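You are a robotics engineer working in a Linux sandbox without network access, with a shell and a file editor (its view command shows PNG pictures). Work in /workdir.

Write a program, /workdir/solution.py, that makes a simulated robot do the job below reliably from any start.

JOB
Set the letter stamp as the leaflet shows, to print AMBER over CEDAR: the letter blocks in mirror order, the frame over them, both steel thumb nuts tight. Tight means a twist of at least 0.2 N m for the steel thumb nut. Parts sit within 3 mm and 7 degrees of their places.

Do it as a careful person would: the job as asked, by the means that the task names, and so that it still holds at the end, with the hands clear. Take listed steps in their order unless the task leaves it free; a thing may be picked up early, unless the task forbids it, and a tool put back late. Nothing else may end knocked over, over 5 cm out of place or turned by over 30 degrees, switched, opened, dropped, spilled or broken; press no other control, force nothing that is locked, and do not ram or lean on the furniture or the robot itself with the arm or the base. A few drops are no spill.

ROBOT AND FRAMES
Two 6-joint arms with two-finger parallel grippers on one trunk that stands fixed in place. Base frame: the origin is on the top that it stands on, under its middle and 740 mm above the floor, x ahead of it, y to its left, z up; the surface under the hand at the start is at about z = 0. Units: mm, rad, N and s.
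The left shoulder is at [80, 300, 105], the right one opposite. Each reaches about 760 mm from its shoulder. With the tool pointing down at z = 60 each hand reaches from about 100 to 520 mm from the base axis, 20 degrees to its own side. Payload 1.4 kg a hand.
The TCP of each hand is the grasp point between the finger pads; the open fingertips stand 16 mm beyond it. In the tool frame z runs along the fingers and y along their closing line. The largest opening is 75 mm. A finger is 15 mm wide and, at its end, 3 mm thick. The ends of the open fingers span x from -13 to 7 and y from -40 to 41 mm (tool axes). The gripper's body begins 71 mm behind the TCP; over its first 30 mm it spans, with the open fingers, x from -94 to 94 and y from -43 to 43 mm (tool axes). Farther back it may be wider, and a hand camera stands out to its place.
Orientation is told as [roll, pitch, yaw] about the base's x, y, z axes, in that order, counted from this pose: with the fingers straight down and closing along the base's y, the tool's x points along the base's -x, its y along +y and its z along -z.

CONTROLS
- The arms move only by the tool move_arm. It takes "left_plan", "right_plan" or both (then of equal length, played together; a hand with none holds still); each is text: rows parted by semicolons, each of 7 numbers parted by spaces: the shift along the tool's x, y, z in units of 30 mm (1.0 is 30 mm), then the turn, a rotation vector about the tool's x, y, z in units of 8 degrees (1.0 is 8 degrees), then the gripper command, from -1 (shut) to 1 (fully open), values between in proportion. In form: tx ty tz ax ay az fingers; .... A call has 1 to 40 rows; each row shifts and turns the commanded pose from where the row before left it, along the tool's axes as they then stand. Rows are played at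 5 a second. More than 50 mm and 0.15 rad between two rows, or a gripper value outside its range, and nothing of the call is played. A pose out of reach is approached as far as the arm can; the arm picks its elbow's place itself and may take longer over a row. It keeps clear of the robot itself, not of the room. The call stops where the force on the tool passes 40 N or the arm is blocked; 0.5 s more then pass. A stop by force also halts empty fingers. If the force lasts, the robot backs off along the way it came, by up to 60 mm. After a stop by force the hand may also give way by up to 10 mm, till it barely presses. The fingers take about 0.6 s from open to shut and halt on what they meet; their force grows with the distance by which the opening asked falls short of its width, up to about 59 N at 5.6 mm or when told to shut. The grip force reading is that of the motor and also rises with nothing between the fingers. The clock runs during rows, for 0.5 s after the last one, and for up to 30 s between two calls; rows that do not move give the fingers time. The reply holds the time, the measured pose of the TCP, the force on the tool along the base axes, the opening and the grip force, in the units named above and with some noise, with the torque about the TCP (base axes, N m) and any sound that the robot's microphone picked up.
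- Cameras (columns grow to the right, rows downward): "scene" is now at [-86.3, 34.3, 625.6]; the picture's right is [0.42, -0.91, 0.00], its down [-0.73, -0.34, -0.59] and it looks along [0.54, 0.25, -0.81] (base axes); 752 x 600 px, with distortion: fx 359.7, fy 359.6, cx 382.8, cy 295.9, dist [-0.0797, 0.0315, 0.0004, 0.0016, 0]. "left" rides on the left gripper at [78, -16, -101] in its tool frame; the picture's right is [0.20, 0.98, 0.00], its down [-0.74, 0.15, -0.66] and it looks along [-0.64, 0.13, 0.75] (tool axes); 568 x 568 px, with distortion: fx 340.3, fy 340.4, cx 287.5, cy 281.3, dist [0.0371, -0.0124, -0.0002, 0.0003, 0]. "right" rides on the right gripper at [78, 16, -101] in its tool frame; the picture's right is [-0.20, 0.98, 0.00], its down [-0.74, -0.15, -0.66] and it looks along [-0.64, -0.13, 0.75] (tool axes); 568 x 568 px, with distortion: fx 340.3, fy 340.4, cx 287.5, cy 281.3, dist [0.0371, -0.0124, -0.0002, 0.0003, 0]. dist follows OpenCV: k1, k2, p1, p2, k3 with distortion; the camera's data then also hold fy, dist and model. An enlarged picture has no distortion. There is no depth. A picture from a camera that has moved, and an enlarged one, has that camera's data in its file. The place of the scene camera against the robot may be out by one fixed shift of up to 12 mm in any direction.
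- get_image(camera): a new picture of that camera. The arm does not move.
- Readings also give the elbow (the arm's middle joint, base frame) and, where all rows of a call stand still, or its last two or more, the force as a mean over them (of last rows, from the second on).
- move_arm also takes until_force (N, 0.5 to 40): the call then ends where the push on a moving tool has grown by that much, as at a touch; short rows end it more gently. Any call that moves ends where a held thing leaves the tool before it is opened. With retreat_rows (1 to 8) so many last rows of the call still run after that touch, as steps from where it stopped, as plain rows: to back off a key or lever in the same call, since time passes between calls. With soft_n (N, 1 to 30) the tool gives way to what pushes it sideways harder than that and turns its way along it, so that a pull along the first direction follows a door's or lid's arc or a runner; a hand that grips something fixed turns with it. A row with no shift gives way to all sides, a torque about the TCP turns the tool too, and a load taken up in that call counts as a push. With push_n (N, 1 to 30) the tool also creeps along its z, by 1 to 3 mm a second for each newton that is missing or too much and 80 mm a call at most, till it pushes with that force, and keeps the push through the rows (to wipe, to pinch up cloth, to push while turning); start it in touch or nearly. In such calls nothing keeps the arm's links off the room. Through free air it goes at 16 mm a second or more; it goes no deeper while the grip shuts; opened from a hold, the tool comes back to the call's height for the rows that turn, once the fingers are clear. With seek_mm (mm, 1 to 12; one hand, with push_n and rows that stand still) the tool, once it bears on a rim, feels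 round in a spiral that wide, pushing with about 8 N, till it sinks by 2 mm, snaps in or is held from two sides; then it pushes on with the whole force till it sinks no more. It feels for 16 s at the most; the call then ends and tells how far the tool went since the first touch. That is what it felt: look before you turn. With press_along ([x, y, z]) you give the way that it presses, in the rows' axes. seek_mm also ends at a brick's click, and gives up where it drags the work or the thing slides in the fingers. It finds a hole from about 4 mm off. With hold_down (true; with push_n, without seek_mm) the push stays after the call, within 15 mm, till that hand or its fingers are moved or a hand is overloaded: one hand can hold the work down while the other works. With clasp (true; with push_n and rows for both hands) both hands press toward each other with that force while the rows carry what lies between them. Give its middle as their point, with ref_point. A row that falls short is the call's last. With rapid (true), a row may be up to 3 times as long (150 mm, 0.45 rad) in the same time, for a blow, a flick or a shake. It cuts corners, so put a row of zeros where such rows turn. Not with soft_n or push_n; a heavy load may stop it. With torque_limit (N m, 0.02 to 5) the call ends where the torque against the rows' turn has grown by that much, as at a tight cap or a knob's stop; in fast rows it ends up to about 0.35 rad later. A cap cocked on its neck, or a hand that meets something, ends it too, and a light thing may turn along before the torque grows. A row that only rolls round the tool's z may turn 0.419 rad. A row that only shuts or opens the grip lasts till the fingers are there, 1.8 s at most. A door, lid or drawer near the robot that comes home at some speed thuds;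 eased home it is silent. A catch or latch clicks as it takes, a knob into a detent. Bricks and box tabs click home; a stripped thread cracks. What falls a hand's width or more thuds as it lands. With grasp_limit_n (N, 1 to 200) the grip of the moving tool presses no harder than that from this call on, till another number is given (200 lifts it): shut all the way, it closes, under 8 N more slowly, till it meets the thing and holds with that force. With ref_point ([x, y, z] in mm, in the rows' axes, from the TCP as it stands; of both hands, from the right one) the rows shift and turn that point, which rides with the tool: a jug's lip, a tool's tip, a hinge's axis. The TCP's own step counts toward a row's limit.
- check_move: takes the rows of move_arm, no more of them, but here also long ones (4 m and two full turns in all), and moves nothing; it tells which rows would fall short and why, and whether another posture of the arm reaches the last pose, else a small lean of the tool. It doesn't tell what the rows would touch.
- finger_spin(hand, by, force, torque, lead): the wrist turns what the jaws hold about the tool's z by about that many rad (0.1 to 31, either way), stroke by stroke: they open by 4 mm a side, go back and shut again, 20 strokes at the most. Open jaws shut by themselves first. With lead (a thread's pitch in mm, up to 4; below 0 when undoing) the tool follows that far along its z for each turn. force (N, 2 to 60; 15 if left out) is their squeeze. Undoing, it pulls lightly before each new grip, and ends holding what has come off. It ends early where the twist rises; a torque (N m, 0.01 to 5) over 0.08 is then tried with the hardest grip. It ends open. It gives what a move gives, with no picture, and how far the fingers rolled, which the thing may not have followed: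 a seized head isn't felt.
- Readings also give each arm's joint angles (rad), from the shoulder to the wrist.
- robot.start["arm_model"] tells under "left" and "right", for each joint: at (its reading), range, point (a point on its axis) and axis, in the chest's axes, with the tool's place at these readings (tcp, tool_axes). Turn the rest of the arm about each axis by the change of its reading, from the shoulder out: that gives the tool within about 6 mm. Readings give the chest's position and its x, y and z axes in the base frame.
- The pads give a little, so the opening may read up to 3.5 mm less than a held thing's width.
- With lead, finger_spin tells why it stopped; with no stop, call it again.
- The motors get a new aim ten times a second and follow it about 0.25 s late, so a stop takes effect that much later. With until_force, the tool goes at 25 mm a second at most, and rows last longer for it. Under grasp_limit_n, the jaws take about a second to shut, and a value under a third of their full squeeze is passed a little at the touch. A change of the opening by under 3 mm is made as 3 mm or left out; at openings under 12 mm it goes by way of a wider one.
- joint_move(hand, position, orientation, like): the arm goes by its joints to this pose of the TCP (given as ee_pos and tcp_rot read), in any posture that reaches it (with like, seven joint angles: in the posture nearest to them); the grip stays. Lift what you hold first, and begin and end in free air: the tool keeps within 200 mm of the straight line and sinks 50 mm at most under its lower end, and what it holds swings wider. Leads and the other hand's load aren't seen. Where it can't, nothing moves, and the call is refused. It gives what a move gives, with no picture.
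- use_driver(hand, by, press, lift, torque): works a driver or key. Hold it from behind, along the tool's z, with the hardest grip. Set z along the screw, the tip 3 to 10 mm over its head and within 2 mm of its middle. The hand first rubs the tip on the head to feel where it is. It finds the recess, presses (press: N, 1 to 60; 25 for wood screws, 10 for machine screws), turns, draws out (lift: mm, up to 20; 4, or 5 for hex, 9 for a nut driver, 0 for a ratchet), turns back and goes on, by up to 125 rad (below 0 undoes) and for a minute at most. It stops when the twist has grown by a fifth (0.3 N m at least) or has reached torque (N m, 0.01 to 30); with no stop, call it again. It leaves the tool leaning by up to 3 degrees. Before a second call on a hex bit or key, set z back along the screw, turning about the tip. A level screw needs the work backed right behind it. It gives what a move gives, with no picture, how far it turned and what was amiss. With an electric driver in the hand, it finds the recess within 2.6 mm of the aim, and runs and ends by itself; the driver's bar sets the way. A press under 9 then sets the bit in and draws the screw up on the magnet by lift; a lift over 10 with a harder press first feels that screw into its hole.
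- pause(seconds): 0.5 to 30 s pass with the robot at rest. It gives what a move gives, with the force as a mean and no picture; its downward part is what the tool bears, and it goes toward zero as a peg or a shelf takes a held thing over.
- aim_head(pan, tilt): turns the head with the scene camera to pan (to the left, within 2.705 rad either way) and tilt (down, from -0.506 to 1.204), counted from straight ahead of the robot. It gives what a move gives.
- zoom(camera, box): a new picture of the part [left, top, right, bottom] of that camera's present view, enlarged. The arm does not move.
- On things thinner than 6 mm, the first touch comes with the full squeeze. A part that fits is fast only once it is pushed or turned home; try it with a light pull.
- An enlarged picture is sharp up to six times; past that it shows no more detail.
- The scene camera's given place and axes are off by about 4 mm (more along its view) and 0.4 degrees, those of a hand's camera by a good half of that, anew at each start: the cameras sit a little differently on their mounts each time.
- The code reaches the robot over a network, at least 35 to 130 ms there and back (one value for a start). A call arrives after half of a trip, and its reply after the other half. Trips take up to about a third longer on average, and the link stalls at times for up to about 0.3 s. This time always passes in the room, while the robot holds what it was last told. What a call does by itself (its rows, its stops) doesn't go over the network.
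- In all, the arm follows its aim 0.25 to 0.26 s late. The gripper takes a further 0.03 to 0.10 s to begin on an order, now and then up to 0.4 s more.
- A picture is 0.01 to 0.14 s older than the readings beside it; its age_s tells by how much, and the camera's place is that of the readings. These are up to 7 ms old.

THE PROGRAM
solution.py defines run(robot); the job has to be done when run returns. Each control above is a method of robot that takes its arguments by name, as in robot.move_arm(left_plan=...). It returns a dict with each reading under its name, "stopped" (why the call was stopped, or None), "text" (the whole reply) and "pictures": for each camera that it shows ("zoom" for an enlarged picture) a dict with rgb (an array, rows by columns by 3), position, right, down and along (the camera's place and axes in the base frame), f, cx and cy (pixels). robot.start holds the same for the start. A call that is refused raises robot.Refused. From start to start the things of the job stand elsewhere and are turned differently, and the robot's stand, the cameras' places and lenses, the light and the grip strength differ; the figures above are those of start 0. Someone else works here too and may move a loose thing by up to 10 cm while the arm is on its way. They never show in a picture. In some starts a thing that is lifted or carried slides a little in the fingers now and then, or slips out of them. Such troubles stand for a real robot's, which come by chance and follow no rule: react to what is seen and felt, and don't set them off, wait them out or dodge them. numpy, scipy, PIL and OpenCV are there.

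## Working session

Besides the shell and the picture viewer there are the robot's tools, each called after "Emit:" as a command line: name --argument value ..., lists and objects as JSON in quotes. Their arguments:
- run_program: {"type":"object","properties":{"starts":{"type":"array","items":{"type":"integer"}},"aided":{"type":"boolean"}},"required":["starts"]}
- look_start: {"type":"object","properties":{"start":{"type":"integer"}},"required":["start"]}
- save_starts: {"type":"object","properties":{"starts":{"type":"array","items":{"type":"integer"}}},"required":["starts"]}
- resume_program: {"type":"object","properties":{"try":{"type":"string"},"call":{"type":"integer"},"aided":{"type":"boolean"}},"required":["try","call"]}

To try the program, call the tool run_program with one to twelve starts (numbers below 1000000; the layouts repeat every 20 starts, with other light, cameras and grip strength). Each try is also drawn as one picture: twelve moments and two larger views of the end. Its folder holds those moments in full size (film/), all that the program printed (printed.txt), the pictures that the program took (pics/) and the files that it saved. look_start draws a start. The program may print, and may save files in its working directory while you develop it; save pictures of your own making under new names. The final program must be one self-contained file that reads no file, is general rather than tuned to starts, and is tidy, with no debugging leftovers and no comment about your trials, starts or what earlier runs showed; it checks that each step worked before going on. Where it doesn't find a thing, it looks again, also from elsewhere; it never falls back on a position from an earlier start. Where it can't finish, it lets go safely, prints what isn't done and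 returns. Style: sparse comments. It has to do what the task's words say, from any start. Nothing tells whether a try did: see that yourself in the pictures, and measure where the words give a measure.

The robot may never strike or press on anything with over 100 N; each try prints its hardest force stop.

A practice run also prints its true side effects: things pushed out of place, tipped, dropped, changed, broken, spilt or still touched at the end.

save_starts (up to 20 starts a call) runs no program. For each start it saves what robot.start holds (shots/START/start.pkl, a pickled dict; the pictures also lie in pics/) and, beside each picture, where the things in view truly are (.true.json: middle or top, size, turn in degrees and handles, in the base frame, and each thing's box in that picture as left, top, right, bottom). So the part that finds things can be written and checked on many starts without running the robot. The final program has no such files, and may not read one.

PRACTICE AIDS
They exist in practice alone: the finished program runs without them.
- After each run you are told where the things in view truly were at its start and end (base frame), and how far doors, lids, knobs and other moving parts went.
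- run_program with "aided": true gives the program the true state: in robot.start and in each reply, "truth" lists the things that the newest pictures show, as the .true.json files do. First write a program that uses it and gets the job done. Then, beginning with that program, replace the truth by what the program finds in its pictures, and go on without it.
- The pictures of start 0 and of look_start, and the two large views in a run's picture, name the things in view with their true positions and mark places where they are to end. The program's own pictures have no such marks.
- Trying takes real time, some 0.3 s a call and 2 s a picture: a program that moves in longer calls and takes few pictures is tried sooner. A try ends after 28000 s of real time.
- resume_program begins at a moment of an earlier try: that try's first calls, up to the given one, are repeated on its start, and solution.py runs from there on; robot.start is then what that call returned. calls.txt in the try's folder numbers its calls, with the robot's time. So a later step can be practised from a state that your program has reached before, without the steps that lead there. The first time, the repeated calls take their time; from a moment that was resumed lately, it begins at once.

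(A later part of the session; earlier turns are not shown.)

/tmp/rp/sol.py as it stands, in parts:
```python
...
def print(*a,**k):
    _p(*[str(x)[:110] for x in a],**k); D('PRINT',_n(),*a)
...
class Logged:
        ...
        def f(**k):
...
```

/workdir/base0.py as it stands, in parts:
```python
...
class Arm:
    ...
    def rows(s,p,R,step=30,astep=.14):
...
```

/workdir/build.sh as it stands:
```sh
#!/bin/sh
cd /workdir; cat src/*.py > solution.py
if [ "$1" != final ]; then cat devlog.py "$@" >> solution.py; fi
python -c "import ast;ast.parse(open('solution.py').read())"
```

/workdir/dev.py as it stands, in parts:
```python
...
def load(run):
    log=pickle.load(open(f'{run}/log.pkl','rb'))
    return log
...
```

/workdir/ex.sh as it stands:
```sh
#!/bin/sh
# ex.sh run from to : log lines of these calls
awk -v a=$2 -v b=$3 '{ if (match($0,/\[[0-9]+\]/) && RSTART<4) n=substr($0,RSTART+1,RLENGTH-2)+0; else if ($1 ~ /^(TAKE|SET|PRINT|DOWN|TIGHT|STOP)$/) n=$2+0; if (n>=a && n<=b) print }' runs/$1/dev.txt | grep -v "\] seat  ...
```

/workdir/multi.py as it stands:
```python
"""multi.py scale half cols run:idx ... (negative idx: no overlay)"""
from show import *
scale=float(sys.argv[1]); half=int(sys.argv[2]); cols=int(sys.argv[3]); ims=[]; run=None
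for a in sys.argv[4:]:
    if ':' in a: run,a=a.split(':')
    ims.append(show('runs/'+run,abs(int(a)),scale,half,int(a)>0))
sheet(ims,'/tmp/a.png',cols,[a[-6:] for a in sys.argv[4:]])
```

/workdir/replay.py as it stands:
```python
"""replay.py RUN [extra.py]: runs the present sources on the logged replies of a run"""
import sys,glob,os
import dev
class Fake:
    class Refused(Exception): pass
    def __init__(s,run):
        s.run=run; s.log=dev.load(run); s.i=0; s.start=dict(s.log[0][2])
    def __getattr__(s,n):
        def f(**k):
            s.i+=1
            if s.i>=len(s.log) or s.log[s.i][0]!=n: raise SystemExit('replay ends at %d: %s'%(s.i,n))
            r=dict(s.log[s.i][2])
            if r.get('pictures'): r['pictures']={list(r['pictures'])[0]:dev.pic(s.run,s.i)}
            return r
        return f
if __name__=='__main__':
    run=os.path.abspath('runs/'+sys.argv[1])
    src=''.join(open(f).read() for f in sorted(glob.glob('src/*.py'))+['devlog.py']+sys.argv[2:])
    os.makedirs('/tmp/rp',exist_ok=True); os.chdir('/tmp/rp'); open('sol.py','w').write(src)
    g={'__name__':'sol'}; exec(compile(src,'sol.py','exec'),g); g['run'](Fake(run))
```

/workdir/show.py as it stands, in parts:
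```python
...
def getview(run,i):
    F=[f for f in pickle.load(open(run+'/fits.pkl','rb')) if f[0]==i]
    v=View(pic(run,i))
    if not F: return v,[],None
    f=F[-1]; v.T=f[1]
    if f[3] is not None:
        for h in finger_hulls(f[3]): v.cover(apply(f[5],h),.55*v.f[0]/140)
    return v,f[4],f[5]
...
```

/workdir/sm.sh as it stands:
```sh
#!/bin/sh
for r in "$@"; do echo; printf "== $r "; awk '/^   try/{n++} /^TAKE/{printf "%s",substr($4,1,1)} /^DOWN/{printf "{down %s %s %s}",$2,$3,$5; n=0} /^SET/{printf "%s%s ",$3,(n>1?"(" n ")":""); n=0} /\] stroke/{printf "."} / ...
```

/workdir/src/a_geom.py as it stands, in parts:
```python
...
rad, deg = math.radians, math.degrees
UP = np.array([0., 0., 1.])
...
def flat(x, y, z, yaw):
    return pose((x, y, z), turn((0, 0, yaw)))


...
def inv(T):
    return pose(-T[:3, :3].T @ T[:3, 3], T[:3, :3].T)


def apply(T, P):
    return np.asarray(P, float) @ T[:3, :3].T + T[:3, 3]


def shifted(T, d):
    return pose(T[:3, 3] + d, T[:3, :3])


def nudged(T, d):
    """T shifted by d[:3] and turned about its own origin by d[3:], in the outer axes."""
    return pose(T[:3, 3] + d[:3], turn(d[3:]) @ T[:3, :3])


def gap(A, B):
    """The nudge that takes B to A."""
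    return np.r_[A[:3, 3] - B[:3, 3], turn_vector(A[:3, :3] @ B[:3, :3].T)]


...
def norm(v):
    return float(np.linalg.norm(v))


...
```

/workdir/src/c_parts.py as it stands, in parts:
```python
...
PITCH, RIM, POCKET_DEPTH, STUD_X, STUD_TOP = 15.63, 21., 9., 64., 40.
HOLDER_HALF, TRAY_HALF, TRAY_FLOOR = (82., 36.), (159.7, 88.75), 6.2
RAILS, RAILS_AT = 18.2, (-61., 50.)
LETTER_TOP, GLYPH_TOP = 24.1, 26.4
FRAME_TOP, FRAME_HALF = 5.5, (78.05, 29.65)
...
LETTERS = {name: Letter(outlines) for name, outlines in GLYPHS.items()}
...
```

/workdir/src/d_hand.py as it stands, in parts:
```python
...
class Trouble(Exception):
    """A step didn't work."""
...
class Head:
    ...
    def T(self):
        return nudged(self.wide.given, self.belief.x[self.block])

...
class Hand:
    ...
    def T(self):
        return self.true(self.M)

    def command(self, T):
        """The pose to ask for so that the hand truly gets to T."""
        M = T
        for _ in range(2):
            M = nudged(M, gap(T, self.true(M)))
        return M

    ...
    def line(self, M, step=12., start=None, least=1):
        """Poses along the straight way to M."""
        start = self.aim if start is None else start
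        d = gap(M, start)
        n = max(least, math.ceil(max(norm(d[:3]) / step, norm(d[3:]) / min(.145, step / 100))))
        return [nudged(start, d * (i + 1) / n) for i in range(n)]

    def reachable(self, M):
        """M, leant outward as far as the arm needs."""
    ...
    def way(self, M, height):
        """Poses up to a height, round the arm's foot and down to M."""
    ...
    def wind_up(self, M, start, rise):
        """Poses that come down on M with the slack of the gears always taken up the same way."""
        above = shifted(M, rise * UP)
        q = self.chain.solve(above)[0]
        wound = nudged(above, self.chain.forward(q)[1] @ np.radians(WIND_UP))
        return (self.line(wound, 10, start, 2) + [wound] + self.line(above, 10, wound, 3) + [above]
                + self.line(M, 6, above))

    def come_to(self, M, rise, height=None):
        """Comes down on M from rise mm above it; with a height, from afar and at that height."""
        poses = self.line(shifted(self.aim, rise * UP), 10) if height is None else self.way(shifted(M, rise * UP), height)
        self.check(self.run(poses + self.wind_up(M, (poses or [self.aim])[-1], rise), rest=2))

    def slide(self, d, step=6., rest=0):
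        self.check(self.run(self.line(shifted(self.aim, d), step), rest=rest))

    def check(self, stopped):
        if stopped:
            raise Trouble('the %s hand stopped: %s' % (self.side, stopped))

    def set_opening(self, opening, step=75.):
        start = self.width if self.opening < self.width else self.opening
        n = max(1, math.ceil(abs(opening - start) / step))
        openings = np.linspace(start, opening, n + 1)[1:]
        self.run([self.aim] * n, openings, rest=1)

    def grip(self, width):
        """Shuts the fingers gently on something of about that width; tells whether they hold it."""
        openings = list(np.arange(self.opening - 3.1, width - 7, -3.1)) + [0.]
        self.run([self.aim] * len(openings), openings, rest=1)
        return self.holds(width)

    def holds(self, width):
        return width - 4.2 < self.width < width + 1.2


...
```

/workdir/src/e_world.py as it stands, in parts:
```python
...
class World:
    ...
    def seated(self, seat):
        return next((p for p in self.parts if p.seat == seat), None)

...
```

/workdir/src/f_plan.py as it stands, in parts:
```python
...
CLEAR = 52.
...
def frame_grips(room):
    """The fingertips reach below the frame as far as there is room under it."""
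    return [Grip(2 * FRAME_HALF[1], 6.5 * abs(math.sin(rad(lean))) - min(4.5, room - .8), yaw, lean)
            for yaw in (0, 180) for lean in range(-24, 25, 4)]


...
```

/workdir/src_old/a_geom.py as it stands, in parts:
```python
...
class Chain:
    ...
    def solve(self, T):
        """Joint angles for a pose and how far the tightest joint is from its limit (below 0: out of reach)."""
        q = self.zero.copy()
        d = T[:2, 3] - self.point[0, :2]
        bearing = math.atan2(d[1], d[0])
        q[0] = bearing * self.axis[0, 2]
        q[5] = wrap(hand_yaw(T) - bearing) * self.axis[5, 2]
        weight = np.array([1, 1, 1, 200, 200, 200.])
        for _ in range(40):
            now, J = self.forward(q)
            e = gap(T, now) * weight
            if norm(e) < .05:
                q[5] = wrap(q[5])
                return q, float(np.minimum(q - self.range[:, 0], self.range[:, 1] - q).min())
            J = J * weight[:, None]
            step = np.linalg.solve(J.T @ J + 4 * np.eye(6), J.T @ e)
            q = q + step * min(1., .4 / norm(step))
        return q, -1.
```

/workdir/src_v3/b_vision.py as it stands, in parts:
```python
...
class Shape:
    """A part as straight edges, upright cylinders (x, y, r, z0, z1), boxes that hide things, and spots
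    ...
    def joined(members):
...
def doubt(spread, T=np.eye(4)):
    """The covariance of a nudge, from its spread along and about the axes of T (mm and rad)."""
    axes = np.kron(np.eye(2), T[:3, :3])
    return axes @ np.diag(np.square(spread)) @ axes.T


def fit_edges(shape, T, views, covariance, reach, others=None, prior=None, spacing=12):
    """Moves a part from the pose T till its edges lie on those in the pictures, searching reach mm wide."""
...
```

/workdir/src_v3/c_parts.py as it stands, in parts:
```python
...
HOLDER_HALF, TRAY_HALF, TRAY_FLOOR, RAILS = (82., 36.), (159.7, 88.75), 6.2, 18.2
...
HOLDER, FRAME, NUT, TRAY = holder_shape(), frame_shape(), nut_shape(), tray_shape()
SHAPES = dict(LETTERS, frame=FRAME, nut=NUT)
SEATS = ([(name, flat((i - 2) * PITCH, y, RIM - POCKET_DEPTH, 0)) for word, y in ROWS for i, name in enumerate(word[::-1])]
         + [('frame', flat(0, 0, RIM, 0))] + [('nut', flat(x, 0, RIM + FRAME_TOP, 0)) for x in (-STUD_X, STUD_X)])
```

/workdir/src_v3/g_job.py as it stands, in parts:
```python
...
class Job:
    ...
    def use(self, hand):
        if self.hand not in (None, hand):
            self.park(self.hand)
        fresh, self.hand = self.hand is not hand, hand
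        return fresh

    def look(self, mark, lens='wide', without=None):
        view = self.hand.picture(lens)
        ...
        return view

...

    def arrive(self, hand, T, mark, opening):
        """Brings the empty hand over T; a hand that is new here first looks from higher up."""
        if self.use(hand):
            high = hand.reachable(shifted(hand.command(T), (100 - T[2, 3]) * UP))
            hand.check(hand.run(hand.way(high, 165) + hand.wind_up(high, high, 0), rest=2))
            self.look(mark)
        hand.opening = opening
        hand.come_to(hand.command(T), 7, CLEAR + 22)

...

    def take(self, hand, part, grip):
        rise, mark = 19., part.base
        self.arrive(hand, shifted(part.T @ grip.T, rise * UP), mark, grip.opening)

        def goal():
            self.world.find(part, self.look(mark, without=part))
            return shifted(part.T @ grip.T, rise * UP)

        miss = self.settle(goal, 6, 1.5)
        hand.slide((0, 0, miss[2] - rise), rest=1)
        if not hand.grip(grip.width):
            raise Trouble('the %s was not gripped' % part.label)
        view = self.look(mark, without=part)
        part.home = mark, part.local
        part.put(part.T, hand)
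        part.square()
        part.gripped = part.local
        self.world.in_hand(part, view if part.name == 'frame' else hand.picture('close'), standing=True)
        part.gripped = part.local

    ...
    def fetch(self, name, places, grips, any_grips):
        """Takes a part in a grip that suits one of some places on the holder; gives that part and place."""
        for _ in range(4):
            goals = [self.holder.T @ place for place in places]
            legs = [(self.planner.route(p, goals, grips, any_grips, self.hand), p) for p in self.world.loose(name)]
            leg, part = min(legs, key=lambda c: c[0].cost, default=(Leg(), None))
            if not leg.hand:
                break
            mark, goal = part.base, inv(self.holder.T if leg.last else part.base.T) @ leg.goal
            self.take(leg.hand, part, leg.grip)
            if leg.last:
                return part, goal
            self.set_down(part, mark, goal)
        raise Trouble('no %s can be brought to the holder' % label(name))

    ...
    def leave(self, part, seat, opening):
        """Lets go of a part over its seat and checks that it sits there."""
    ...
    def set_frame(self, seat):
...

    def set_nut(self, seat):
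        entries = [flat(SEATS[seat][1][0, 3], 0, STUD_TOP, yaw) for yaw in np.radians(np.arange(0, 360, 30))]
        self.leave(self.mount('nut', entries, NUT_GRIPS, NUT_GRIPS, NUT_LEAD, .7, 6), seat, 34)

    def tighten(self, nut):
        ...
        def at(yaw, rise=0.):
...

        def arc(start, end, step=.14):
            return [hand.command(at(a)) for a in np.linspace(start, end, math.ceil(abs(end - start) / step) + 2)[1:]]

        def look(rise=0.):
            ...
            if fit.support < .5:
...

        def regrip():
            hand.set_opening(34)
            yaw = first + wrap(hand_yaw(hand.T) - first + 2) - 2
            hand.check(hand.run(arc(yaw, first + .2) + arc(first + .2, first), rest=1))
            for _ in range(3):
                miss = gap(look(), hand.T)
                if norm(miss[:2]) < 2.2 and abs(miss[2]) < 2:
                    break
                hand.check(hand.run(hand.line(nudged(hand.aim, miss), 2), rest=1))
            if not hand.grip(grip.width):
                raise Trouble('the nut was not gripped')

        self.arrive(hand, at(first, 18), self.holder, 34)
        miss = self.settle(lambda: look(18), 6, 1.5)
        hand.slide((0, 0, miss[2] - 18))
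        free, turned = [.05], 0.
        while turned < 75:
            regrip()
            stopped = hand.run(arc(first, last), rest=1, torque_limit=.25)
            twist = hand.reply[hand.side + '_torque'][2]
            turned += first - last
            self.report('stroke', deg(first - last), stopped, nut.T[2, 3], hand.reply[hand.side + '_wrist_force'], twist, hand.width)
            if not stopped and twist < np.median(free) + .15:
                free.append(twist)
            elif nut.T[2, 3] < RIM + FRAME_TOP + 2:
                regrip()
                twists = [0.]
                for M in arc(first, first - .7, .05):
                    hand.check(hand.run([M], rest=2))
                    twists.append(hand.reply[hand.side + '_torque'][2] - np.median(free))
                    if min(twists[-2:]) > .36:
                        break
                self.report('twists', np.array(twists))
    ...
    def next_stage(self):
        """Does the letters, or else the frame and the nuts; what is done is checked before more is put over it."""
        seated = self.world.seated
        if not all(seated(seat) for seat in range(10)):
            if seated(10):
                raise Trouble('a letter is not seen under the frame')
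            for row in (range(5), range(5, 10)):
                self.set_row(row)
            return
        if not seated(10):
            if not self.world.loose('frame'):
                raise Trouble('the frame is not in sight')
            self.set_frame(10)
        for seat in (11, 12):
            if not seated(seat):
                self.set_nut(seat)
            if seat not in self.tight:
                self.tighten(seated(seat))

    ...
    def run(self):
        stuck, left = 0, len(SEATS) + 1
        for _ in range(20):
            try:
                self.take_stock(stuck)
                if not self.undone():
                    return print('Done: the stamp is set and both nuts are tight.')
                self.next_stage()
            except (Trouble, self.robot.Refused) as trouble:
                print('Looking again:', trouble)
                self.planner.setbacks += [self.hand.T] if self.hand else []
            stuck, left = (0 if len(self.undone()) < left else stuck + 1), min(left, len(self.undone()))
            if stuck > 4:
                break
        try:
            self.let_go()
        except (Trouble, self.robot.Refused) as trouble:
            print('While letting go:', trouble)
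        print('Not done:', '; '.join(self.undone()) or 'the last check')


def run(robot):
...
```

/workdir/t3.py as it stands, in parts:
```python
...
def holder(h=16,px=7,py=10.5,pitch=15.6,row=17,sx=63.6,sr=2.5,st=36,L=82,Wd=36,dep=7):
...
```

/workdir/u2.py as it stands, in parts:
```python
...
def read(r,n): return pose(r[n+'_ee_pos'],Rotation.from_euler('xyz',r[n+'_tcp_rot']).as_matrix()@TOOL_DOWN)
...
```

```bash
cd /workdir && cat > ed.py <<'E'
def edit(p,*pairs):
    s=open(p).read()
    for a,b in pairs:
        assert s.count(a)==1,(p,a,s.count(a))
        s=s.replace(a,b)
    open(p,'w').write(s)
def between(p,a,b):
    s=open(p).read(); i=s.index(a); return s[i:s.index(b,i)]
E
python - <<'E'
from ed import *
edit('src/c_parts.py',("(-61., 50.)","(-60., 47.)"))
p='src/g_job.py'
edit(p,
(between(p,"    def arrive(","    def take("),
'''    def call(self, hand, T, mark):
        """Puts a hand to work near T. One that is new here first looks from higher up, and then this gives True."""
        fresh = self.use(hand)
        if fresh:
            high = hand.reachable(shifted(hand.command(T), (100 - T[2, 3]) * UP))
            hand.check(hand.run(hand.way(high, 165) + hand.wind_up(high, high, 0), rest=2))
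            self.look(mark)
        return fresh

    def arrive(self, hand, T, mark, opening):
        self.call(hand, T, mark)
        hand.opening = opening
        hand.come_to(hand.command(T), 7, CLEAR + 22)

    def settle(self, goal, rise, tolerance):
        """Corrects the hand's pose till it is at goal(), which takes a fresh look each time."""
        hand = self.hand
        for attempt in range(7):
            miss = gap(goal(), hand.T)
            error = max(norm(miss[:2]) / tolerance, deg(abs(miss[5])) / tolerance, deg(norm(miss[3:5])) / 1.5)
            if error < (1 if attempt < 4 else 2.2):
                return miss
            hand.come_to(nudged(hand.aim, miss * (.65 if attempt and norm(miss[:2]) < 1.5 else 1)), rise)
        raise Trouble('the %s hand does not get to its place' % hand.side)

'''),
("""        if not hand.grip(grip.width):
            raise Trouble('the %s was not gripped' % part.label)
""","""        if not hand.grip(grip.width) and hand.width > grip.width and part.name in LETTERS:
            hand.set_opening(grip.opening, 4)
            hand.slide(2.5 * UP, rest=1)
            hand.grip(grip.width)
        if not hand.holds(grip.width):
            raise Trouble('the %s was not gripped' % part.label)
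"""),
("""        for _ in range(4):
            goals =""","""        for _ in range(7):
            goals ="""),
("""            mark, goal = part.base, inv(self.holder.T if leg.last else part.base.T) @ leg.goal
            self.take(leg.hand, part, leg.grip)
""","""            mark, goal = part.base, inv(self.holder.T if leg.last else part.base.T) @ leg.goal
            if self.call(leg.hand, part.T @ leg.grip.T, mark):
                continue
            self.take(leg.hand, part, leg.grip)
"""),
("""    def set_nut(self, seat):""",'''    def press_frame(self, frame):
        """Pushes a frame that hangs on the studs down, with the shut fingers between the rows."""
        leg = self.planner.leg(frame, frame.T, [frame.T], frame_grips(.8), self.hand)
        if leg.hand:
            def goal():
                self.look(self.holder, without=frame)
                return self.holder.T @ above

            above = flat(0, 0, RIM + FRAME_TOP + 18, 0) @ leg.grip.T
            self.arrive(leg.hand, self.holder.T @ above, self.holder, 0)
            miss = self.settle(goal, 6, 2)
            leg.hand.slide((0, 0, miss[2] - 21), 2, rest=1)
            self.leave(frame, frame.seat, 0)

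    def set_nut(self, seat):'''),
("""            self.set_frame(10)
""","""            self.set_frame(10)
        if seated(10).T[2, 3] > RIM + 1.5 and not (seated(11) or seated(12)):
            self.press_frame(seated(10))
"""),
("""        def arc(start, end, step=.14):
            return [hand.command(at(a)) for a in np.linspace(start, end, math.ceil(abs(end - start) / step) + 2)[1:]]
""","""        def arc(start, end, step=.14):
            return [nudged(hand.command(at(a)), lag) for a in np.linspace(start, end, math.ceil(abs(end - start) / step) + 2)[1:]]
"""),
("""                hand.check(hand.run(hand.line(nudged(hand.aim, miss), 2), rest=1))
""","""                lag[:3] += miss[:3] * .7
                hand.check(hand.run(hand.line(nudged(hand.command(at(first)), lag), 2), rest=1))
"""),
("""        free, turned = [.05], 0.
""","""        free, turned, lag = [.05], 0., np.clip(gap(hand.aim, hand.command(at(first))), -8, 8) * (1, 1, 1, 1, 1, 0)
"""),
("nut.T[2, 3] < RIM + FRAME_TOP + 2:","nut.T[2, 3] < RIM + FRAME_TOP + 3:"),
("for _ in range(20):","for _ in range(40):"),
("if stuck > 4:","if stuck > 6:"))
E
grep -n "lag" src/g_job.py; sed -n '/def tighten/,/the whole/p' src/g_job.py | sed -n '14,45p'
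```

```text
248:            return [nudged(hand.command(at(a)), lag) for a in np.linspace(start, end, math.ceil(abs(end - start) / step) + 2)[1:]]
266:                lag[:3] += miss[:3] * .7
267:                hand.check(hand.run(hand.line(nudged(hand.command(at(first)), lag), 2), rest=1))
274:        free, turned, lag = [.05], 0., np.clip(gap(hand.aim, hand.command(at(first))), -8, 8) * (1, 1, 1, 1, 1, 0)
        def look(rise=0.):
            view = self.look(self.holder, 'close', nut)
            fit = best_fit('nut', view, [nut.T], doubt((.1, .1, 1, .005, .005, 1e-4)), self.world.around(nut))
            if fit.support < .5:
                raise Trouble('the nut is not on its stud')
            nut.local = shifted(nut.local, gap(fit.T, nut.T)[2] * UP)
            return at(first, rise)

        def regrip():
            hand.set_opening(34)
            yaw = first + wrap(hand_yaw(hand.T) - first + 2) - 2
            hand.check(hand.run(arc(yaw, first + .2) + arc(first + .2, first), rest=1))
            for _ in range(3):
                miss = gap(look(), hand.T)
                if norm(miss[:2]) < 2.2 and abs(miss[2]) < 2:
                    break
                lag[:3] += miss[:3] * .7
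                hand.check(hand.run(hand.line(nudged(hand.command(at(first)), lag), 2), rest=1))
            if not hand.grip(grip.width):
                raise Trouble('the nut was not gripped')

        self.arrive(hand, at(first, 18), self.holder, 34)
        miss = self.settle(lambda: look(18), 6, 1.5)
        hand.slide((0, 0, miss[2] - 18))
        free, turned, lag = [.05], 0., np.clip(gap(hand.aim, hand.command(at(first))), -8, 8) * (1, 1, 1, 1, 1, 0)
        while turned < 75:
            regrip()
            stopped = hand.run(arc(first, last), rest=1, torque_limit=.25)
            twist = hand.reply[hand.side + '_torque'][2]
            turned += first - last
            self.report('stroke', deg(first - last), stopped, nut.T[2, 3], hand.reply[hand.side + '_wrist_force'], twist, hand.width)
            if not stopped and twist < np.median(free) + .15:
```

```bash
cd /workdir && ./build.sh && timeout 500 python replay.py 025_start31 2>&1 | tail -3; grep -E "survey|sight right|TAKE" /tmp/rp/dev.txt | head -5 | cut -c1-150; python -m pyflakes solution.py 2>/dev/null | head
```

```text
calls 17 pics 9
replay ends at 17: get_image
  survey frame(457.0,-9.7,18.2,-88) A(397.1,12.6,6.2,-87) L(352.6,11.1,6.2,-88) K(351.0,53.2,6.2,-89) B(398.8,-29.8,6.2,-88) C(400.4,-72.2,6.2,-88) P(
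  [13] sight right tray (array([-0.3 ,  6.79,  3.36,  1.5 , -1.53, -0.23]), 0.8, 430) 8.7
TAKE 13 R right lean 7
  [15] sight right tray (array([ 0.29,  0.58, -0.09,  0.01, -0.18, -0.1 ]), 0.78, 289) 0.4
```

Emit:
run_program --starts '[31,32,33,34]'

```text
start 31: the program ran to its end; ended at 1284 s after 629 calls; force stops 0; side effects: none; picture: runs/026_start31/film.png
truly, at the start (base frame, mm): brass letter holder middle [246.0, 77.0, 21.0], turned -78.0 degrees; letter a middle [393.0, 52.0, 19.0], turned -88.0 degrees; letter a middle [395.0, 10.0, 19.0], turned -88.0 degrees; letter b middle [396.0, -32.0, 19.0], turned -88.0 degrees; letter c middle [397.0, -74.0, 19.0], turned -88.0 degrees; letter d middle [399.0, -116.0, 19.0], turned -88.0 degrees; letter e middle [400.0, -158.0, 19.0], turned -88.0 degrees; letter e middle [402.0, -200.0, 19.0], turned -88.0 degrees; letter m middle [352.0, -34.0, 19.0], turned -88.0 degrees; letter r middle [355.0, -118.0, 19.0], turned -88.0 degrees; letter r middle [356.0, -160.0, 19.0], turned -88.0 degrees; locking frame middle [454.0, -13.0, 21.0], turned -88.0 degrees; steel thumb nut middle [457.0, -131.0, 14.0], turned 92.0 degrees; steel thumb nut middle [459.0, -188.0, 14.0], turned 92.0 degrees; long divider middle [398.0, 290.0, 29.0], turned -90.0 degrees; mould pipe middle [433.0, -325.0, 50.0], turned -90.0 degrees
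truly, at the end (base frame, mm): brass letter holder middle [247.0, 77.0, 21.0], turned -77.0 degrees; letter a middle [227.0, 89.0, 25.0], turned -77.0 degrees; letter a middle [271.0, 51.0, 25.0], turned -77.0 degrees; letter b middle [263.0, 81.0, 25.0], turned -77.0 degrees; letter c middle [237.0, 43.0, 25.0], turned -78.0 degrees; letter d middle [230.0, 73.0, 25.0], turned -77.0 degrees; letter e middle [260.0, 96.0, 25.0], turned -77.0 degrees; letter e middle [234.0, 58.0, 25.0], turned -77.0 degrees; letter m middle [267.0, 66.0, 25.0], turned -77.0 degrees; letter r middle [256.0, 112.0, 25.0], turned -77.0 degrees; letter r middle [223.0, 104.0, 25.0], turned -77.0 degrees; locking frame middle [247.0, 77.0, 24.0], turned -77.0 degrees; steel thumb nut middle [261.0, 15.0, 35.0], turned 113.0 degrees; steel thumb nut middle [233.0, 140.0, 35.0], turned -80.0 degrees; mould pipe middle [253.0, -325.0, 50.0], turned -90.0 degrees; mould pipe middle [343.0, -325.0, 50.0], turned -90.0 degrees
Done: the stamp is set and both nuts are tight.
calls 630 pics 235

start 32: the program ran to its end; ended at 1070 s after 479 calls; force stops 3, the hardest at 42 N; side effects: none; picture: runs/026_start32/film.png
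truly, at the start (base frame, mm): brass letter holder middle [230.0, -42.0, 21.0], turned -58.0 degrees; letter a middle [412.0, 191.0, 19.0], turned -91.0 degrees; letter a middle [411.0, 149.0, 19.0], turned -91.0 degrees; letter b middle [411.0, 107.0, 19.0], turned -91.0 degrees; letter c middle [410.0, 65.0, 19.0], turned -91.0 degrees; letter d middle [409.0, 23.0, 19.0], turned -91.0 degrees; letter e middle [408.0, -19.0, 19.0], turned -91.0 degrees; letter e middle [408.0, -61.0, 19.0], turned -91.0 degrees; letter m middle [367.0, 108.0, 19.0], turned -91.0 degrees; letter r middle [365.0, 24.0, 19.0], turned -91.0 degrees; letter r middle [364.0, -18.0, 19.0], turned -91.0 degrees; locking frame middle [469.0, 124.0, 21.0], turned -91.0 degrees; steel thumb nut middle [467.0, 6.0, 14.0], turned 89.0 degrees; steel thumb nut middle [466.0, -52.0, 14.0], turned 89.0 degrees; mould pipe middle [433.0, -225.0, 50.0], turned -90.0 degrees; mould pipe middle [343.0, -225.0, 50.0], turned -90.0 degrees
truly, at the end (base frame, mm): brass letter holder middle [230.0, -42.0, 21.0], turned -59.0 degrees; letter a middle [260.0, -60.0, 25.0], turned -58.0 degrees; letter a middle [207.0, -38.0, 25.0], turned -58.0 degrees; letter b middle [244.0, -33.0, 25.0], turned -59.0 degrees; letter c middle [232.0, -78.0, 25.0], turned -59.0 degrees; letter d middle [215.0, -51.0, 25.0], turned -59.0 degrees; letter e middle [236.0, -20.0, 25.0], turned -58.0 degrees; letter e middle [224.0, -64.0, 25.0], turned -58.0 degrees; letter m middle [252.0, -47.0, 25.0], turned -57.0 degrees; letter r middle [199.0, -24.0, 25.0], turned -59.0 degrees; letter r middle [228.0, -7.0, 25.0], turned -59.0 degrees; locking frame middle [230.0, -42.0, 24.0], turned -59.0 degrees; steel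 thumb nut middle [196.0, 12.0, 35.0], turned 76.0 degrees; steel thumb nut middle [324.0, -192.0, 13.0], turned -103.0 degrees; cross divider middle [262.0, 390.0, 29.0], turned -90.0 degrees; cross divider middle [228.0, 390.0, 29.0], turned -90.0 degrees
Looking again: the nut does not sit in its place
Looking again: the nut is not where it was
Looking again: the left hand stopped: stopped in row 6 (left hand): the force on the tool passed its limit at 40 N (the readi
Looking again: the left hand stopped: stopped in row 4 (left hand): the force on the tool passed its limit at 42 N (the readi
Looking again: the left hand stopped: stopped in row 3 (left hand): the force on the tool passed its limit at 40 N (the readi
Looking again: no nut can be brought to the holder
Looking again: the nut is not where it was
Looking again: no nut can be brought to the holder
Not done: the nut is not in its place
calls 480 pics 217

start 33: the program ran to its end; ended at 1493 s after 705 calls; force stops 0; side effects: none; picture: runs/026_start33/film.png
truly, at the start (base frame, mm): brass letter holder middle [259.0, 16.0, 21.0], turned 88.0 degrees; letter a middle [392.0, 103.0, 19.0], turned -89.0 degrees; letter a middle [393.0, 61.0, 19.0], turned -89.0 degrees; letter b middle [393.0, 19.0, 19.0], turned -89.0 degrees; letter c middle [394.0, -23.0, 19.0], turned -89.0 degrees; letter d middle [395.0, -65.0, 19.0], turned -89.0 degrees; letter e middle [396.0, -107.0, 19.0], turned -89.0 degrees; letter e middle [397.0, -149.0, 19.0], turned -89.0 degrees; letter m middle [350.0, 18.0, 19.0], turned -89.0 degrees; letter r middle [351.0, -66.0, 19.0], turned -89.0 degrees; letter r middle [352.0, -108.0, 19.0], turned -89.0 degrees; locking frame middle [451.0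, 38.0, 21.0], turned -89.0 degrees; steel thumb nut middle [454.0, -80.0, 14.0], turned 91.0 degrees; steel thumb nut middle [455.0, -138.0, 14.0], turned 91.0 degrees; mould pipe middle [433.0, -325.0, 50.0], turned -90.0 degrees; long divider middle [398.0, 290.0, 29.0], turned -90.0 degrees
truly, at the end (base frame, mm): brass letter holder middle [259.0, 16.0, 21.0], turned 88.0 degrees; letter a middle [243.0, 48.0, 25.0], turned 87.0 degrees; letter a middle [276.0, 0.0, 25.0], turned 88.0 degrees; letter b middle [242.0, 17.0, 25.0], turned 88.0 degrees; letter c middle [277.0, 47.0, 25.0], turned 87.0 degrees; letter d middle [276.0, 16.0, 25.0], turned 87.0 degrees; letter e middle [277.0, 31.0, 25.0], turned 87.0 degrees; letter e middle [242.0, 2.0, 25.0], turned 86.0 degrees; letter m middle [243.0, 33.0, 25.0], turned 87.0 degrees; letter r middle [275.0, -15.0, 25.0], turned 88.0 degrees; letter r middle [241.0, -14.0, 25.0], turned 88.0 degrees; locking frame middle [259.0, 17.0, 24.0], turned -93.0 degrees; steel thumb nut middle [262.0, 80.0, 35.0], turned 155.0 degrees; steel thumb nut middle [256.0, -47.0, 35.0], turned 65.0 degrees; mould pipe middle [253.0, -325.0, 50.0], turned -90.0 degrees; mould pipe middle [343.0, -325.0, 50.0], turned -90.0 degrees
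Looking again: the right hand does not get to its place
Looking again: the nut does not sit in its place
Done: the stamp is set and both nuts are tight.
calls 706 pics 271

start 34: the program ran to its end; ended at 1063 s after 515 calls; force stops 0; side effects: none; picture: runs/026_start34/film.png
truly, at the start (base frame, mm): brass letter holder middle [203.0, -4.0, 21.0], turned -36.0 degrees; letter a middle [387.0, 183.0, 19.0], turned -89.0 degrees; letter a middle [389.0, 141.0, 19.0], turned -89.0 degrees; letter b middle [390.0, 99.0, 19.0], turned -89.0 degrees; letter c middle [391.0, 57.0, 19.0], turned -89.0 degrees; letter d middle [392.0, 15.0, 19.0], turned -89.0 degrees; letter e middle [393.0, -27.0, 19.0], turned -89.0 degrees; letter e middle [394.0, -69.0, 19.0], turned -89.0 degrees; letter m middle [346.0, 98.0, 19.0], turned -89.0 degrees; letter r middle [348.0, 14.0, 19.0], turned -89.0 degrees; letter r middle [349.0, -28.0, 19.0], turned -89.0 degrees; locking frame middle [447.0, 118.0, 21.0], turned -89.0 degrees; steel thumb nut middle [450.0, 0.0, 14.0], turned 91.0 degrees; steel thumb nut middle [452.0, -58.0, 14.0], turned 91.0 degrees; mould pipe middle [433.0, -225.0, 50.0], turned -90.0 degrees; mould pipe middle [343.0, -225.0, 50.0], turned -90.0 degrees
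truly, at the end (base frame, mm): brass letter holder middle [203.0, -4.0, 21.0], turned -36.0 degrees; letter a middle [238.0, -9.0, 25.0], turned -36.0 degrees; letter a middle [180.0, -9.0, 25.0], turned -36.0 degrees; letter b middle [213.0, 9.0, 25.0], turned -36.0 degrees; letter c middle [218.0, -36.0, 25.0], turned -36.0 degrees; letter d middle [193.0, -18.0, 25.0], turned -36.0 degrees; letter e middle [201.0, 19.0, 25.0], turned -36.0 degrees; letter e middle [206.0, -27.0, 25.0], turned -36.0 degrees; letter m middle [226.0, 0.0, 25.0], turned -36.0 degrees; letter r middle [188.0, 28.0, 25.0], turned -36.0 degrees; letter r middle [168.0, 0.0, 25.0], turned -36.0 degrees; locking frame middle [204.0, -4.0, 24.0], turned -36.0 degrees; steel thumb nut middle [151.0, 34.0, 35.0], turned 66.0 degrees; steel thumb nut middle [255.0, -42.0, 35.0], turned 66.0 degrees; cross divider middle [262.0, 390.0, 29.0], turned -90.0 degrees; cross divider middle [228.0, 390.0, 29.0], turned -90.0 degrees
Done: the stamp is set and both nuts are tight.
calls 516 pics 194
```

```bash
cd /workdir; ./sm.sh 026_start31 026_start32 026_start33 026_start34 | grep -v "torque grew" | grep -v '^$' | cut -c1-150; grep -h twists runs/026*/dev.txt | sed 's/  */ /g'; n=$(grep -E "^PRINT" runs/026_start32/dev.txt | head -1 | awk '{print $2}'); ./ex.sh 026_start32 $((n-22)) $n
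```

```text
== 026_start31 rA rM(2) rB rE(2) rR rR rA rD(2) rE rC rframe frame rnut ....................
.T rnut .............
.T 
   PRINT 629 Done: the stamp is set and both nuts are tight.
== 026_start32 lA lM lB lE lR lC lE lD lA lR lframe lnut .............
.T r
   PRINT 387 Looking again: the nut does not sit in its place
l
   PRINT 414 Looking again: the nut is not where it was
     STOP 417 stopped in row 6 (left hand): the force on the tool passed its limit at 40 N (the readings are from
   PRINT 417 Looking again: the left hand stopped: stopped in row 6 (left hand): the force on the tool passed its
     STOP 420 stopped in row 4 (left hand): the force on the tool passed its limit at 42 N (the readings are from
   PRINT 420 Looking again: the left hand stopped: stopped in row 4 (left hand): the force on the tool passed its
     STOP 423 stopped in row 3 (left hand): the force on the tool passed its limit at 40 N (the readings are from
   PRINT 423 Looking again: the left hand stopped: stopped in row 3 (left hand): the force on the tool passed its
   PRINT 446 Looking again: no nut can be brought to the holder
r
   PRINT 458 Looking again: the nut is not where it was
   PRINT 479 Looking again: no nut can be brought to the holder
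   PRINT 479 Not done: the nut is not in its place
== 026_start33 rR rE r{down 70 B 0.0}rB(2) r{down 113 M 0.0}rM lA(2) l{down 184 C 0.0}lC rE r{down 253 D 0.0}rD r{down 294 A 0.0}r
   PRINT 327 Looking again: the right hand does not get to its place
{down 337 A 0.9}rA r{down 374 R 0.0}rR rframe frame rnut .............
.T r
   PRINT 582 Looking again: the nut does not sit in its place
.............
.T 
   PRINT 705 Done: the stamp is set and both nuts are tight.
== 026_start34 lA lM lB lE lR lC lE lD lA lR lframe lnut .............
.T rnut .............
.T 
   PRINT 515 Done: the stamp is set and both nuts are tight.
 [483] twists [0. 0.19 0.24 0.31 0.24 0.2 0.16 0.16 0.19 0.28 0.36 0.47 0.43]
 [616] twists [0. 0.14 0.12 0.14 0.24 0.24 0.32 0.26 0.34 0.41 0.49]
 [363] twists [0. 0.13 0.2 0.21 0.19 0.09 0.09 0.16 0.3 0.44 0.38]
 [559] twists [0. 0.18 0.21 0.34 0.32 0.31 0.31 0.24 0.2 0.1 0.14 0.21 0.3 0.34 0.43 0.44]
 [692] twists [0. 0.18 0.18 0.12 0.11 0.08 0.15 0.23 0.33 0.35 0.42 0.41]
 [386] twists [0. 0.16 0.24 0.23 0.35 0.36 0.21 0.28 0.22 0.08 0.23 0.26 0.4 0.45]
 [502] twists [0. 0.18 0.29 0.35 0.43 0.38]
TIGHT 365
 [368] sight right tray [15.48, 1.7 , 4.89, 0.98, -0.25, -2.57]), 0.87, 168) 0.5
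TAKE 368 nut right lean 7
 [370] sight right tray [-0.06, -0.58, 0.81, 0.06, 0.36, 0.07]), 0.89, 127) 0.0
 [370] find nut [-0.01 0.13 0. -0. 0. 0. ] 0.0
 [372] sight right tray [-0.14, -0.08, 0.02, -0.04, 0.08, 0. ]), 0.89, 134) 0.1
 [372] find nut [-0.32 -0.15 -0. -0. 0. -0. ] 0.0
 [372] settled [-0.98 -0.83 -1.52 -0.17 0.3 0.18]
 [374] grip 24.8 True
 [375] sight right tray [-0.47, -0.21, -0.46, -0.1 , -0.01, -0.05]), 0.91, 100) 0.0
 [376] in_hand nut standing [-2.86 -0.37 -0.08 -0.01 -0.04 0. ] 0.9 42
 [379] sight right holder [-1.29, -2.63, 2.42, 0.38, -0. , -0. ]), 0.88, 242) 0.2
 [380] sight right holder [-0. , 0.06, 0.16, -0.11, 0.23, 0.03]), 0.83, 355) 0.4
 [380] in_hand nut [0.04 0. -0.13 -0. -0.19 0. ] 0.83 42
 [382] sight right holder [-0.49, -0.88, -0.14, 0.02, 0.11, -0.03]), 0.82, 313) 0.4
 [382] in_hand nut [0.13 -0.02 -0.27 -0.02 -0.27 0. ] 0.83 43
 [382] settled [-0.19 0.23 -2.39 -0.12 0.17 -0.08]
 [384] sight right holder [-0.18, -0.37, -0.27, -0.06, 0.01, 0.02]), 0.8, 313) 0.4
 [384] in_hand nut [0.19 -0.03 -0.42 -0.03 -0.39 0. ] 0.87 43
 try [-0.3 -0.03 -2.39] [-0.12 0.17 -0.08] -> [0.04 -0.4 3.65] [-0.38 0.21 -0.08] [0.4, 0.0, 9.0]
 [387] sight right holder [-0.75, 1.83, -1.81, -0.22, 0.45, 0.11]), 0.86, 345) 0.2
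 [387] seat 12 nut False [0.07 0.04 11.05 -0.26 0.13 0. ] 0.26 62 
PRINT 387 Looking again: the nut does not sit in its place
```

```bash
cd /workdir && python multi.py 1.3 150 3 026_start32:372 376 382 384 387 -384 && echo ok
```

```text
ok
```

View /tmp/a.png

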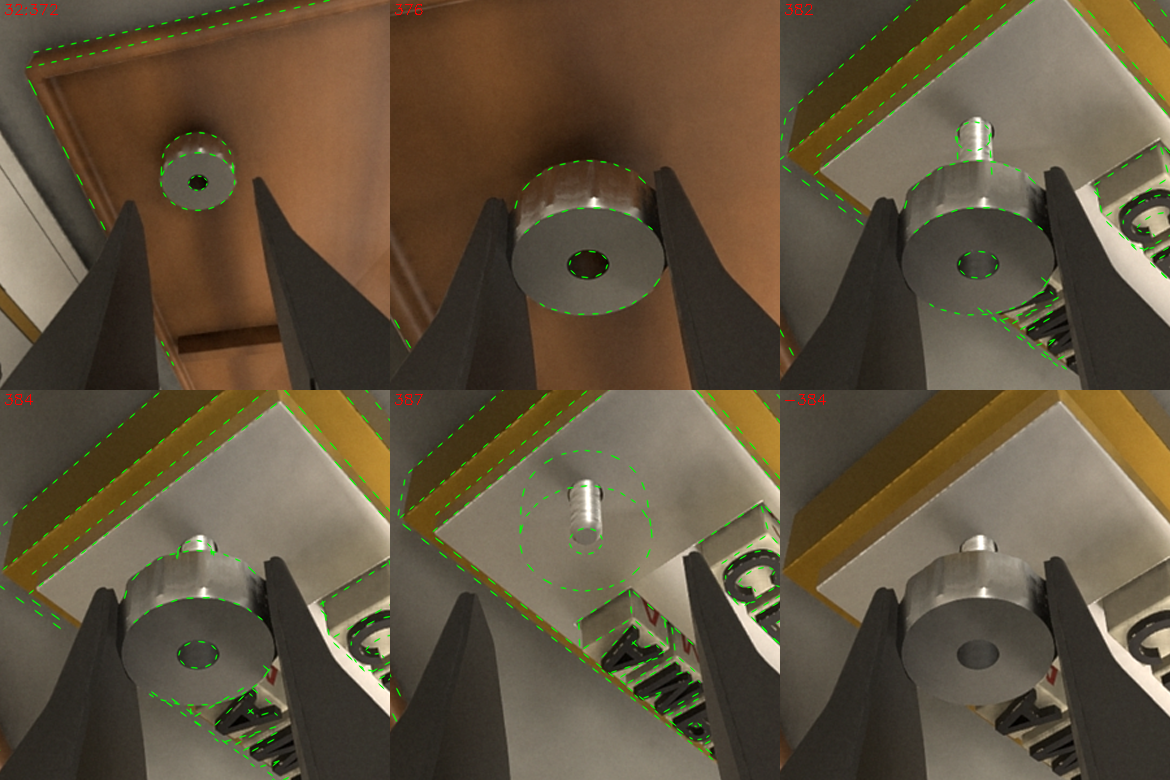

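```bash
cd /workdir && cat > w17.py <<'E'
from show import *
U6=np.array([1,1,1,57.3,57.3,57.3])
run='runs/'+sys.argv[1]
for i in map(int,sys.argv[2:]):
    v,parts,T=getview(run,i); L=dict(parts)['holder']
    mem=[[n,inv(L)@U] for n,U in parts if n not in('holder','tray') and max(abs((inv(L)@U)[:2,3])-HOLDER_HALF)<0 and U[2,3]<38]
    off=' '.join('%s(%.1f %.1f %.1f)'%(n[0],*min((gap(U,S) for m,S in SEATS if m==n),key=lambda d:norm(d[:2]))[:3]) for n,U in mem if n in 'AC' or len(n)>1)
    oth=Shape.joined([(SHAPES[n],U) for n,U in parts if n not in('holder','tray')])
    S=doubt((2,2,2,.008,.008,.008))
    own=fit_edges(HOLDER,L,[v],S,3.5,oth,L)
    st=lambda T:apply(T,(64*np.sign(apply(inv(L),v.T[:3,3])[0]),0,40))
    print(i,off,'| own %.2f %d'%(own.support,own.count),gap(own.T,L)*U6,'stud',st(own.T)-st(L))
E
python w17.py 026_start32 $(python - <<'E'
import pickle
F=pickle.load(open('/workdir/runs/026_start32/fits.pkl','rb'))
I=[f[0] for f in F if 255<f[0]<388 and not 366<f[0]<378]
print(*I[:14:2],*I[14:-6:4],*I[-6:])
E
) | sed 's/  */ /g; s/\[ /[/g'
```

```text
256 A(-0.0 0.0 0.0) A(0.0 0.0 0.0) C(-0.0 0.0 0.0) f(0.0 0.0 0.0) | own 0.94 90 [-0.26 0.09 -0.4 0.09 0.2 0.01] stud [-0.13 0.02 -0.19]
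259 A(-0.0 0.0 0.0) A(0.0 0.0 0.0) C(-0.0 0.0 0.0) f(0.0 0.0 0.0) | own 0.85 157 [-0.07 -0.02 -0.31 0.08 0.12 0.03] stud [-0.01 -0.09 -0.17]
263 A(-0.0 0.0 0.0) A(0.0 0.0 0.0) C(-0.0 0.0 0.0) n(-0.2 0.0 7.8) f(0.0 0.0 0.0) | own 0.84 152 [-0.07 -0.03 -0.31 0.03 0.17 0.02] stud [0.03 -0.06 -0.18]
268 A(0.3 -0.3 0.0) A(0.3 -0.5 0.0) C(-0.0 0.0 0.0) f(-0.4 0.3 0.0) n(-0.0 -0.0 7.5) | own 0.96 116 [-0.66 -0.18 0.47 -0.33 0.46 0.33] stud [-0.66 -0.14 0.43]
274 A(0.3 -0.3 0.0) A(0.3 -0.5 0.0) C(-0.0 0.0 0.0) f(-0.4 0.3 0.0) n(0.0 -0.0 6.1) | own 0.89 110 [-0.2 -0.16 -1.35 -0.18 0.47 0.26] stud [-0.12 -0.19 -1.24]
281 A(0.3 -0.3 0.0) A(0.3 -0.5 0.0) C(-0.0 0.0 0.0) f(-0.4 0.3 0.0) n(-0.0 -0.0 6.1) | own 0.98 102 [-0.84 -0.43 -0.26 -0.52 0.91 0.15] stud [-0.35 -0.15 -0.22]
291 A(0.3 -0.3 0.0) A(0.3 -0.5 0.0) C(-0.0 0.0 0.0) f(-0.4 0.3 0.0) n(0.0 -0.0 5.3) | own 0.94 108 [-0.84 -0.44 -0.22 -0.49 0.88 0.14] stud [-0.35 -0.18 -0.16]
301 A(0.3 -0.3 0.0) A(0.3 -0.5 0.0) C(-0.0 -0.0 0.0) f(-0.4 0.3 0.0) n(0.0 -0.0 4.4) | own 0.97 108 [-0.91 -0.45 -0.1 -0.48 0.91 0.12] stud [-0.38 -0.19 -0.02]
321 A(0.3 -0.3 0.0) A(0.3 -0.5 0.0) C(-0.0 0.0 0.0) f(-0.4 0.3 0.0) n(-0.0 -0.0 2.6) | own 0.95 106 [-1.02 -0.5 0.31 -0.55 0.9 0.12] stud [-0.51 -0.18 0.3 ]
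338 A(0.3 -0.3 0.0) A(0.3 -0.5 0.0) C(-0.0 0.0 0.0) f(-0.4 0.3 0.0) n(0.0 -0.0 1.2) | own 0.97 98 [-0.92 -0.44 0.07 -0.51 0.87 0.14] stud [-0.45 -0.17 0.09]
352 A(0.3 -0.3 0.0) A(0.3 -0.5 0.0) C(-0.0 0.0 0.0) f(-0.4 0.3 0.0) n(0.0 -0.0 0.2) | own 0.93 108 [-0.58 -0.37 -0.41 -0.47 0.7 0.19] stud [-0.27 -0.16 -0.45]
379 A(0.3 -0.3 0.0) A(0.3 -0.5 0.0) C(-0.0 0.0 0.0) f(-0.4 0.3 0.0) n(-0.0 -0.0 0.1) | own 0.91 82 [-0.2 0.93 -2.8 -0.2 0.21 0.05] stud [-0.01 1.1 -2.73]
380 A(0.3 -0.3 0.0) A(0.3 -0.5 0.0) C(-0.0 -0.0 0.0) f(-0.5 0.5 0.0) n(-0.3 0.1 0.1) | own 0.91 118 [-0.36 1.5 -4.6 -0.45 0.33 0.08] stud [-0.05 1.86 -4.37]
382 A(0.3 -0.3 0.0) A(0.3 -0.5 0.0) C(-0.0 -0.0 0.0) f(-0.5 0.5 -0.0) n(-0.3 0.1 0.1) | own 0.84 116 [0.11 -0.84 1.3 -0.33 0.19 0.05] stud [0.29 -0.58 1.49]
384 A(0.3 -0.3 0.0) A(0.3 -0.5 0.0) C(-0.0 -0.0 0.0) n(-0.1 0.5 9.9) f(-0.6 0.5 -0.0) n(-0.3 0.1 0.1) | own 0.82 112 [0.08 -0.53 0.54 -0.36 0.13 0.01] stud [0.18 -0.27 0.8 ]
387 A(0.3 -0.3 0.0) A(0.3 -0.5 0.0) C(0.0 0.0 0.0) n(0.0 0.0 0.0) f(-0.6 0.5 -0.0) n(-0.3 0.1 0.1) | own 0.90 124 [-0.09 0.22 -0.82 -0.22 0.23 0.04] stud [0.1 0.4 -0.75]
```

```bash
cd /workdir && cat > w18.py <<'E'
from show import *
U6=np.array([1,1,1,57.3,57.3,57.3])
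run='runs/'+sys.argv[1]
for i in map(int,sys.argv[2:]):
    v,parts,T=getview(run,i); L=dict(parts)['holder']
    mem=[[n,inv(L)@U] for n,U in parts if n not in('holder','tray') and max(abs((inv(L)@U)[:2,3])-HOLDER_HALF)<0 and U[2,3]<30]
    oth=Shape.joined([(SHAPES[n],U) for n,U in parts if n=='nut' and U[2,3]>30])
    G=Shape.joined([(HOLDER,np.eye(4))]+[(SHAPES[n],U) for n,U in mem])
    sp=np.array([64*np.sign(apply(inv(L),v.T[:3,3])[0]),0,40]); st=lambda T:apply(T,sp)
    ray=st(L)-v.T[:3,3]; ray/=norm(ray); out=''
    for d in (-3,0,3,6):
        f=fit_edges(G,shifted(L,ray*d),[v],doubt((3,3,3,.01,.01,.01)),4.5,oth)
        f=fit_edges(G,f.T,[v],doubt((3,3,3,.01,.01,.01)),2,oth)
        out+=' | %.2f %s'%(f.support,(st(f.T)-st(L)).round(1))
    print(i,v.f[0].round(),ray.round(1),out)
E
python w18.py 026_start32 379 380 382 384 387 259 263 | sed 's/  */ /g; s/\[ /[/g'; python multi.py 1.6 0 2 026_start32:380 382
```

```text
379 340.0 [0.1 0.6 -0.8] | 0.88 [-0. 0.1 -0.3] | 0.88 [0. 0.8 -2.3] | 0.90 [0.1 1.3 -3.8] | 0.89 [0.1 1.4 -3.8]
380 649.0 [0.1 0.6 -0.8] | 0.88 [0.2 2.1 -5.2] | 0.88 [0.2 2.1 -5.2] | 0.88 [0.2 2.1 -5.2] | 0.88 [0.2 2.1 -5.2]
382 649.0 [0.1 0.6 -0.8] | 0.87 [0.1 2. -4. ] | 0.87 [0.1 2. -4. ] | 0.87 [0.1 2. -4. ] | 0.87 [0.1 2. -4. ]
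384 649.0 [0.1 0.7 -0.7] | 0.86 [0. 1.8 -3.3] | 0.86 [0. 1.9 -3.5] | 0.86 [0. 2. -3.7] | 0.86 [0. 2. -3.7]
387 649.0 [0.1 0.6 -0.8] | 0.81 [0.1 0.5 -1. ] | 0.81 [0.1 0.6 -1. ] | 0.81 [0.1 0.6 -1. ] | 0.80 [0.1 0.6 -1. ]
259 649.0 [0.1 -0.7 -0.7] | 0.88 [0. 0. -0.] | 0.88 [0. 0. -0.] | 0.88 [0. 0. -0.] | 0.88 [0. 0. -0.]
263 649.0 [0.1 -0.7 -0.7] | 0.89 [0.1 -0. -0.1] | 0.89 [0.1 -0. -0.1] | 0.89 [0.1 -0. -0.1] | 0.89 [0.1 -0. -0.1]
```

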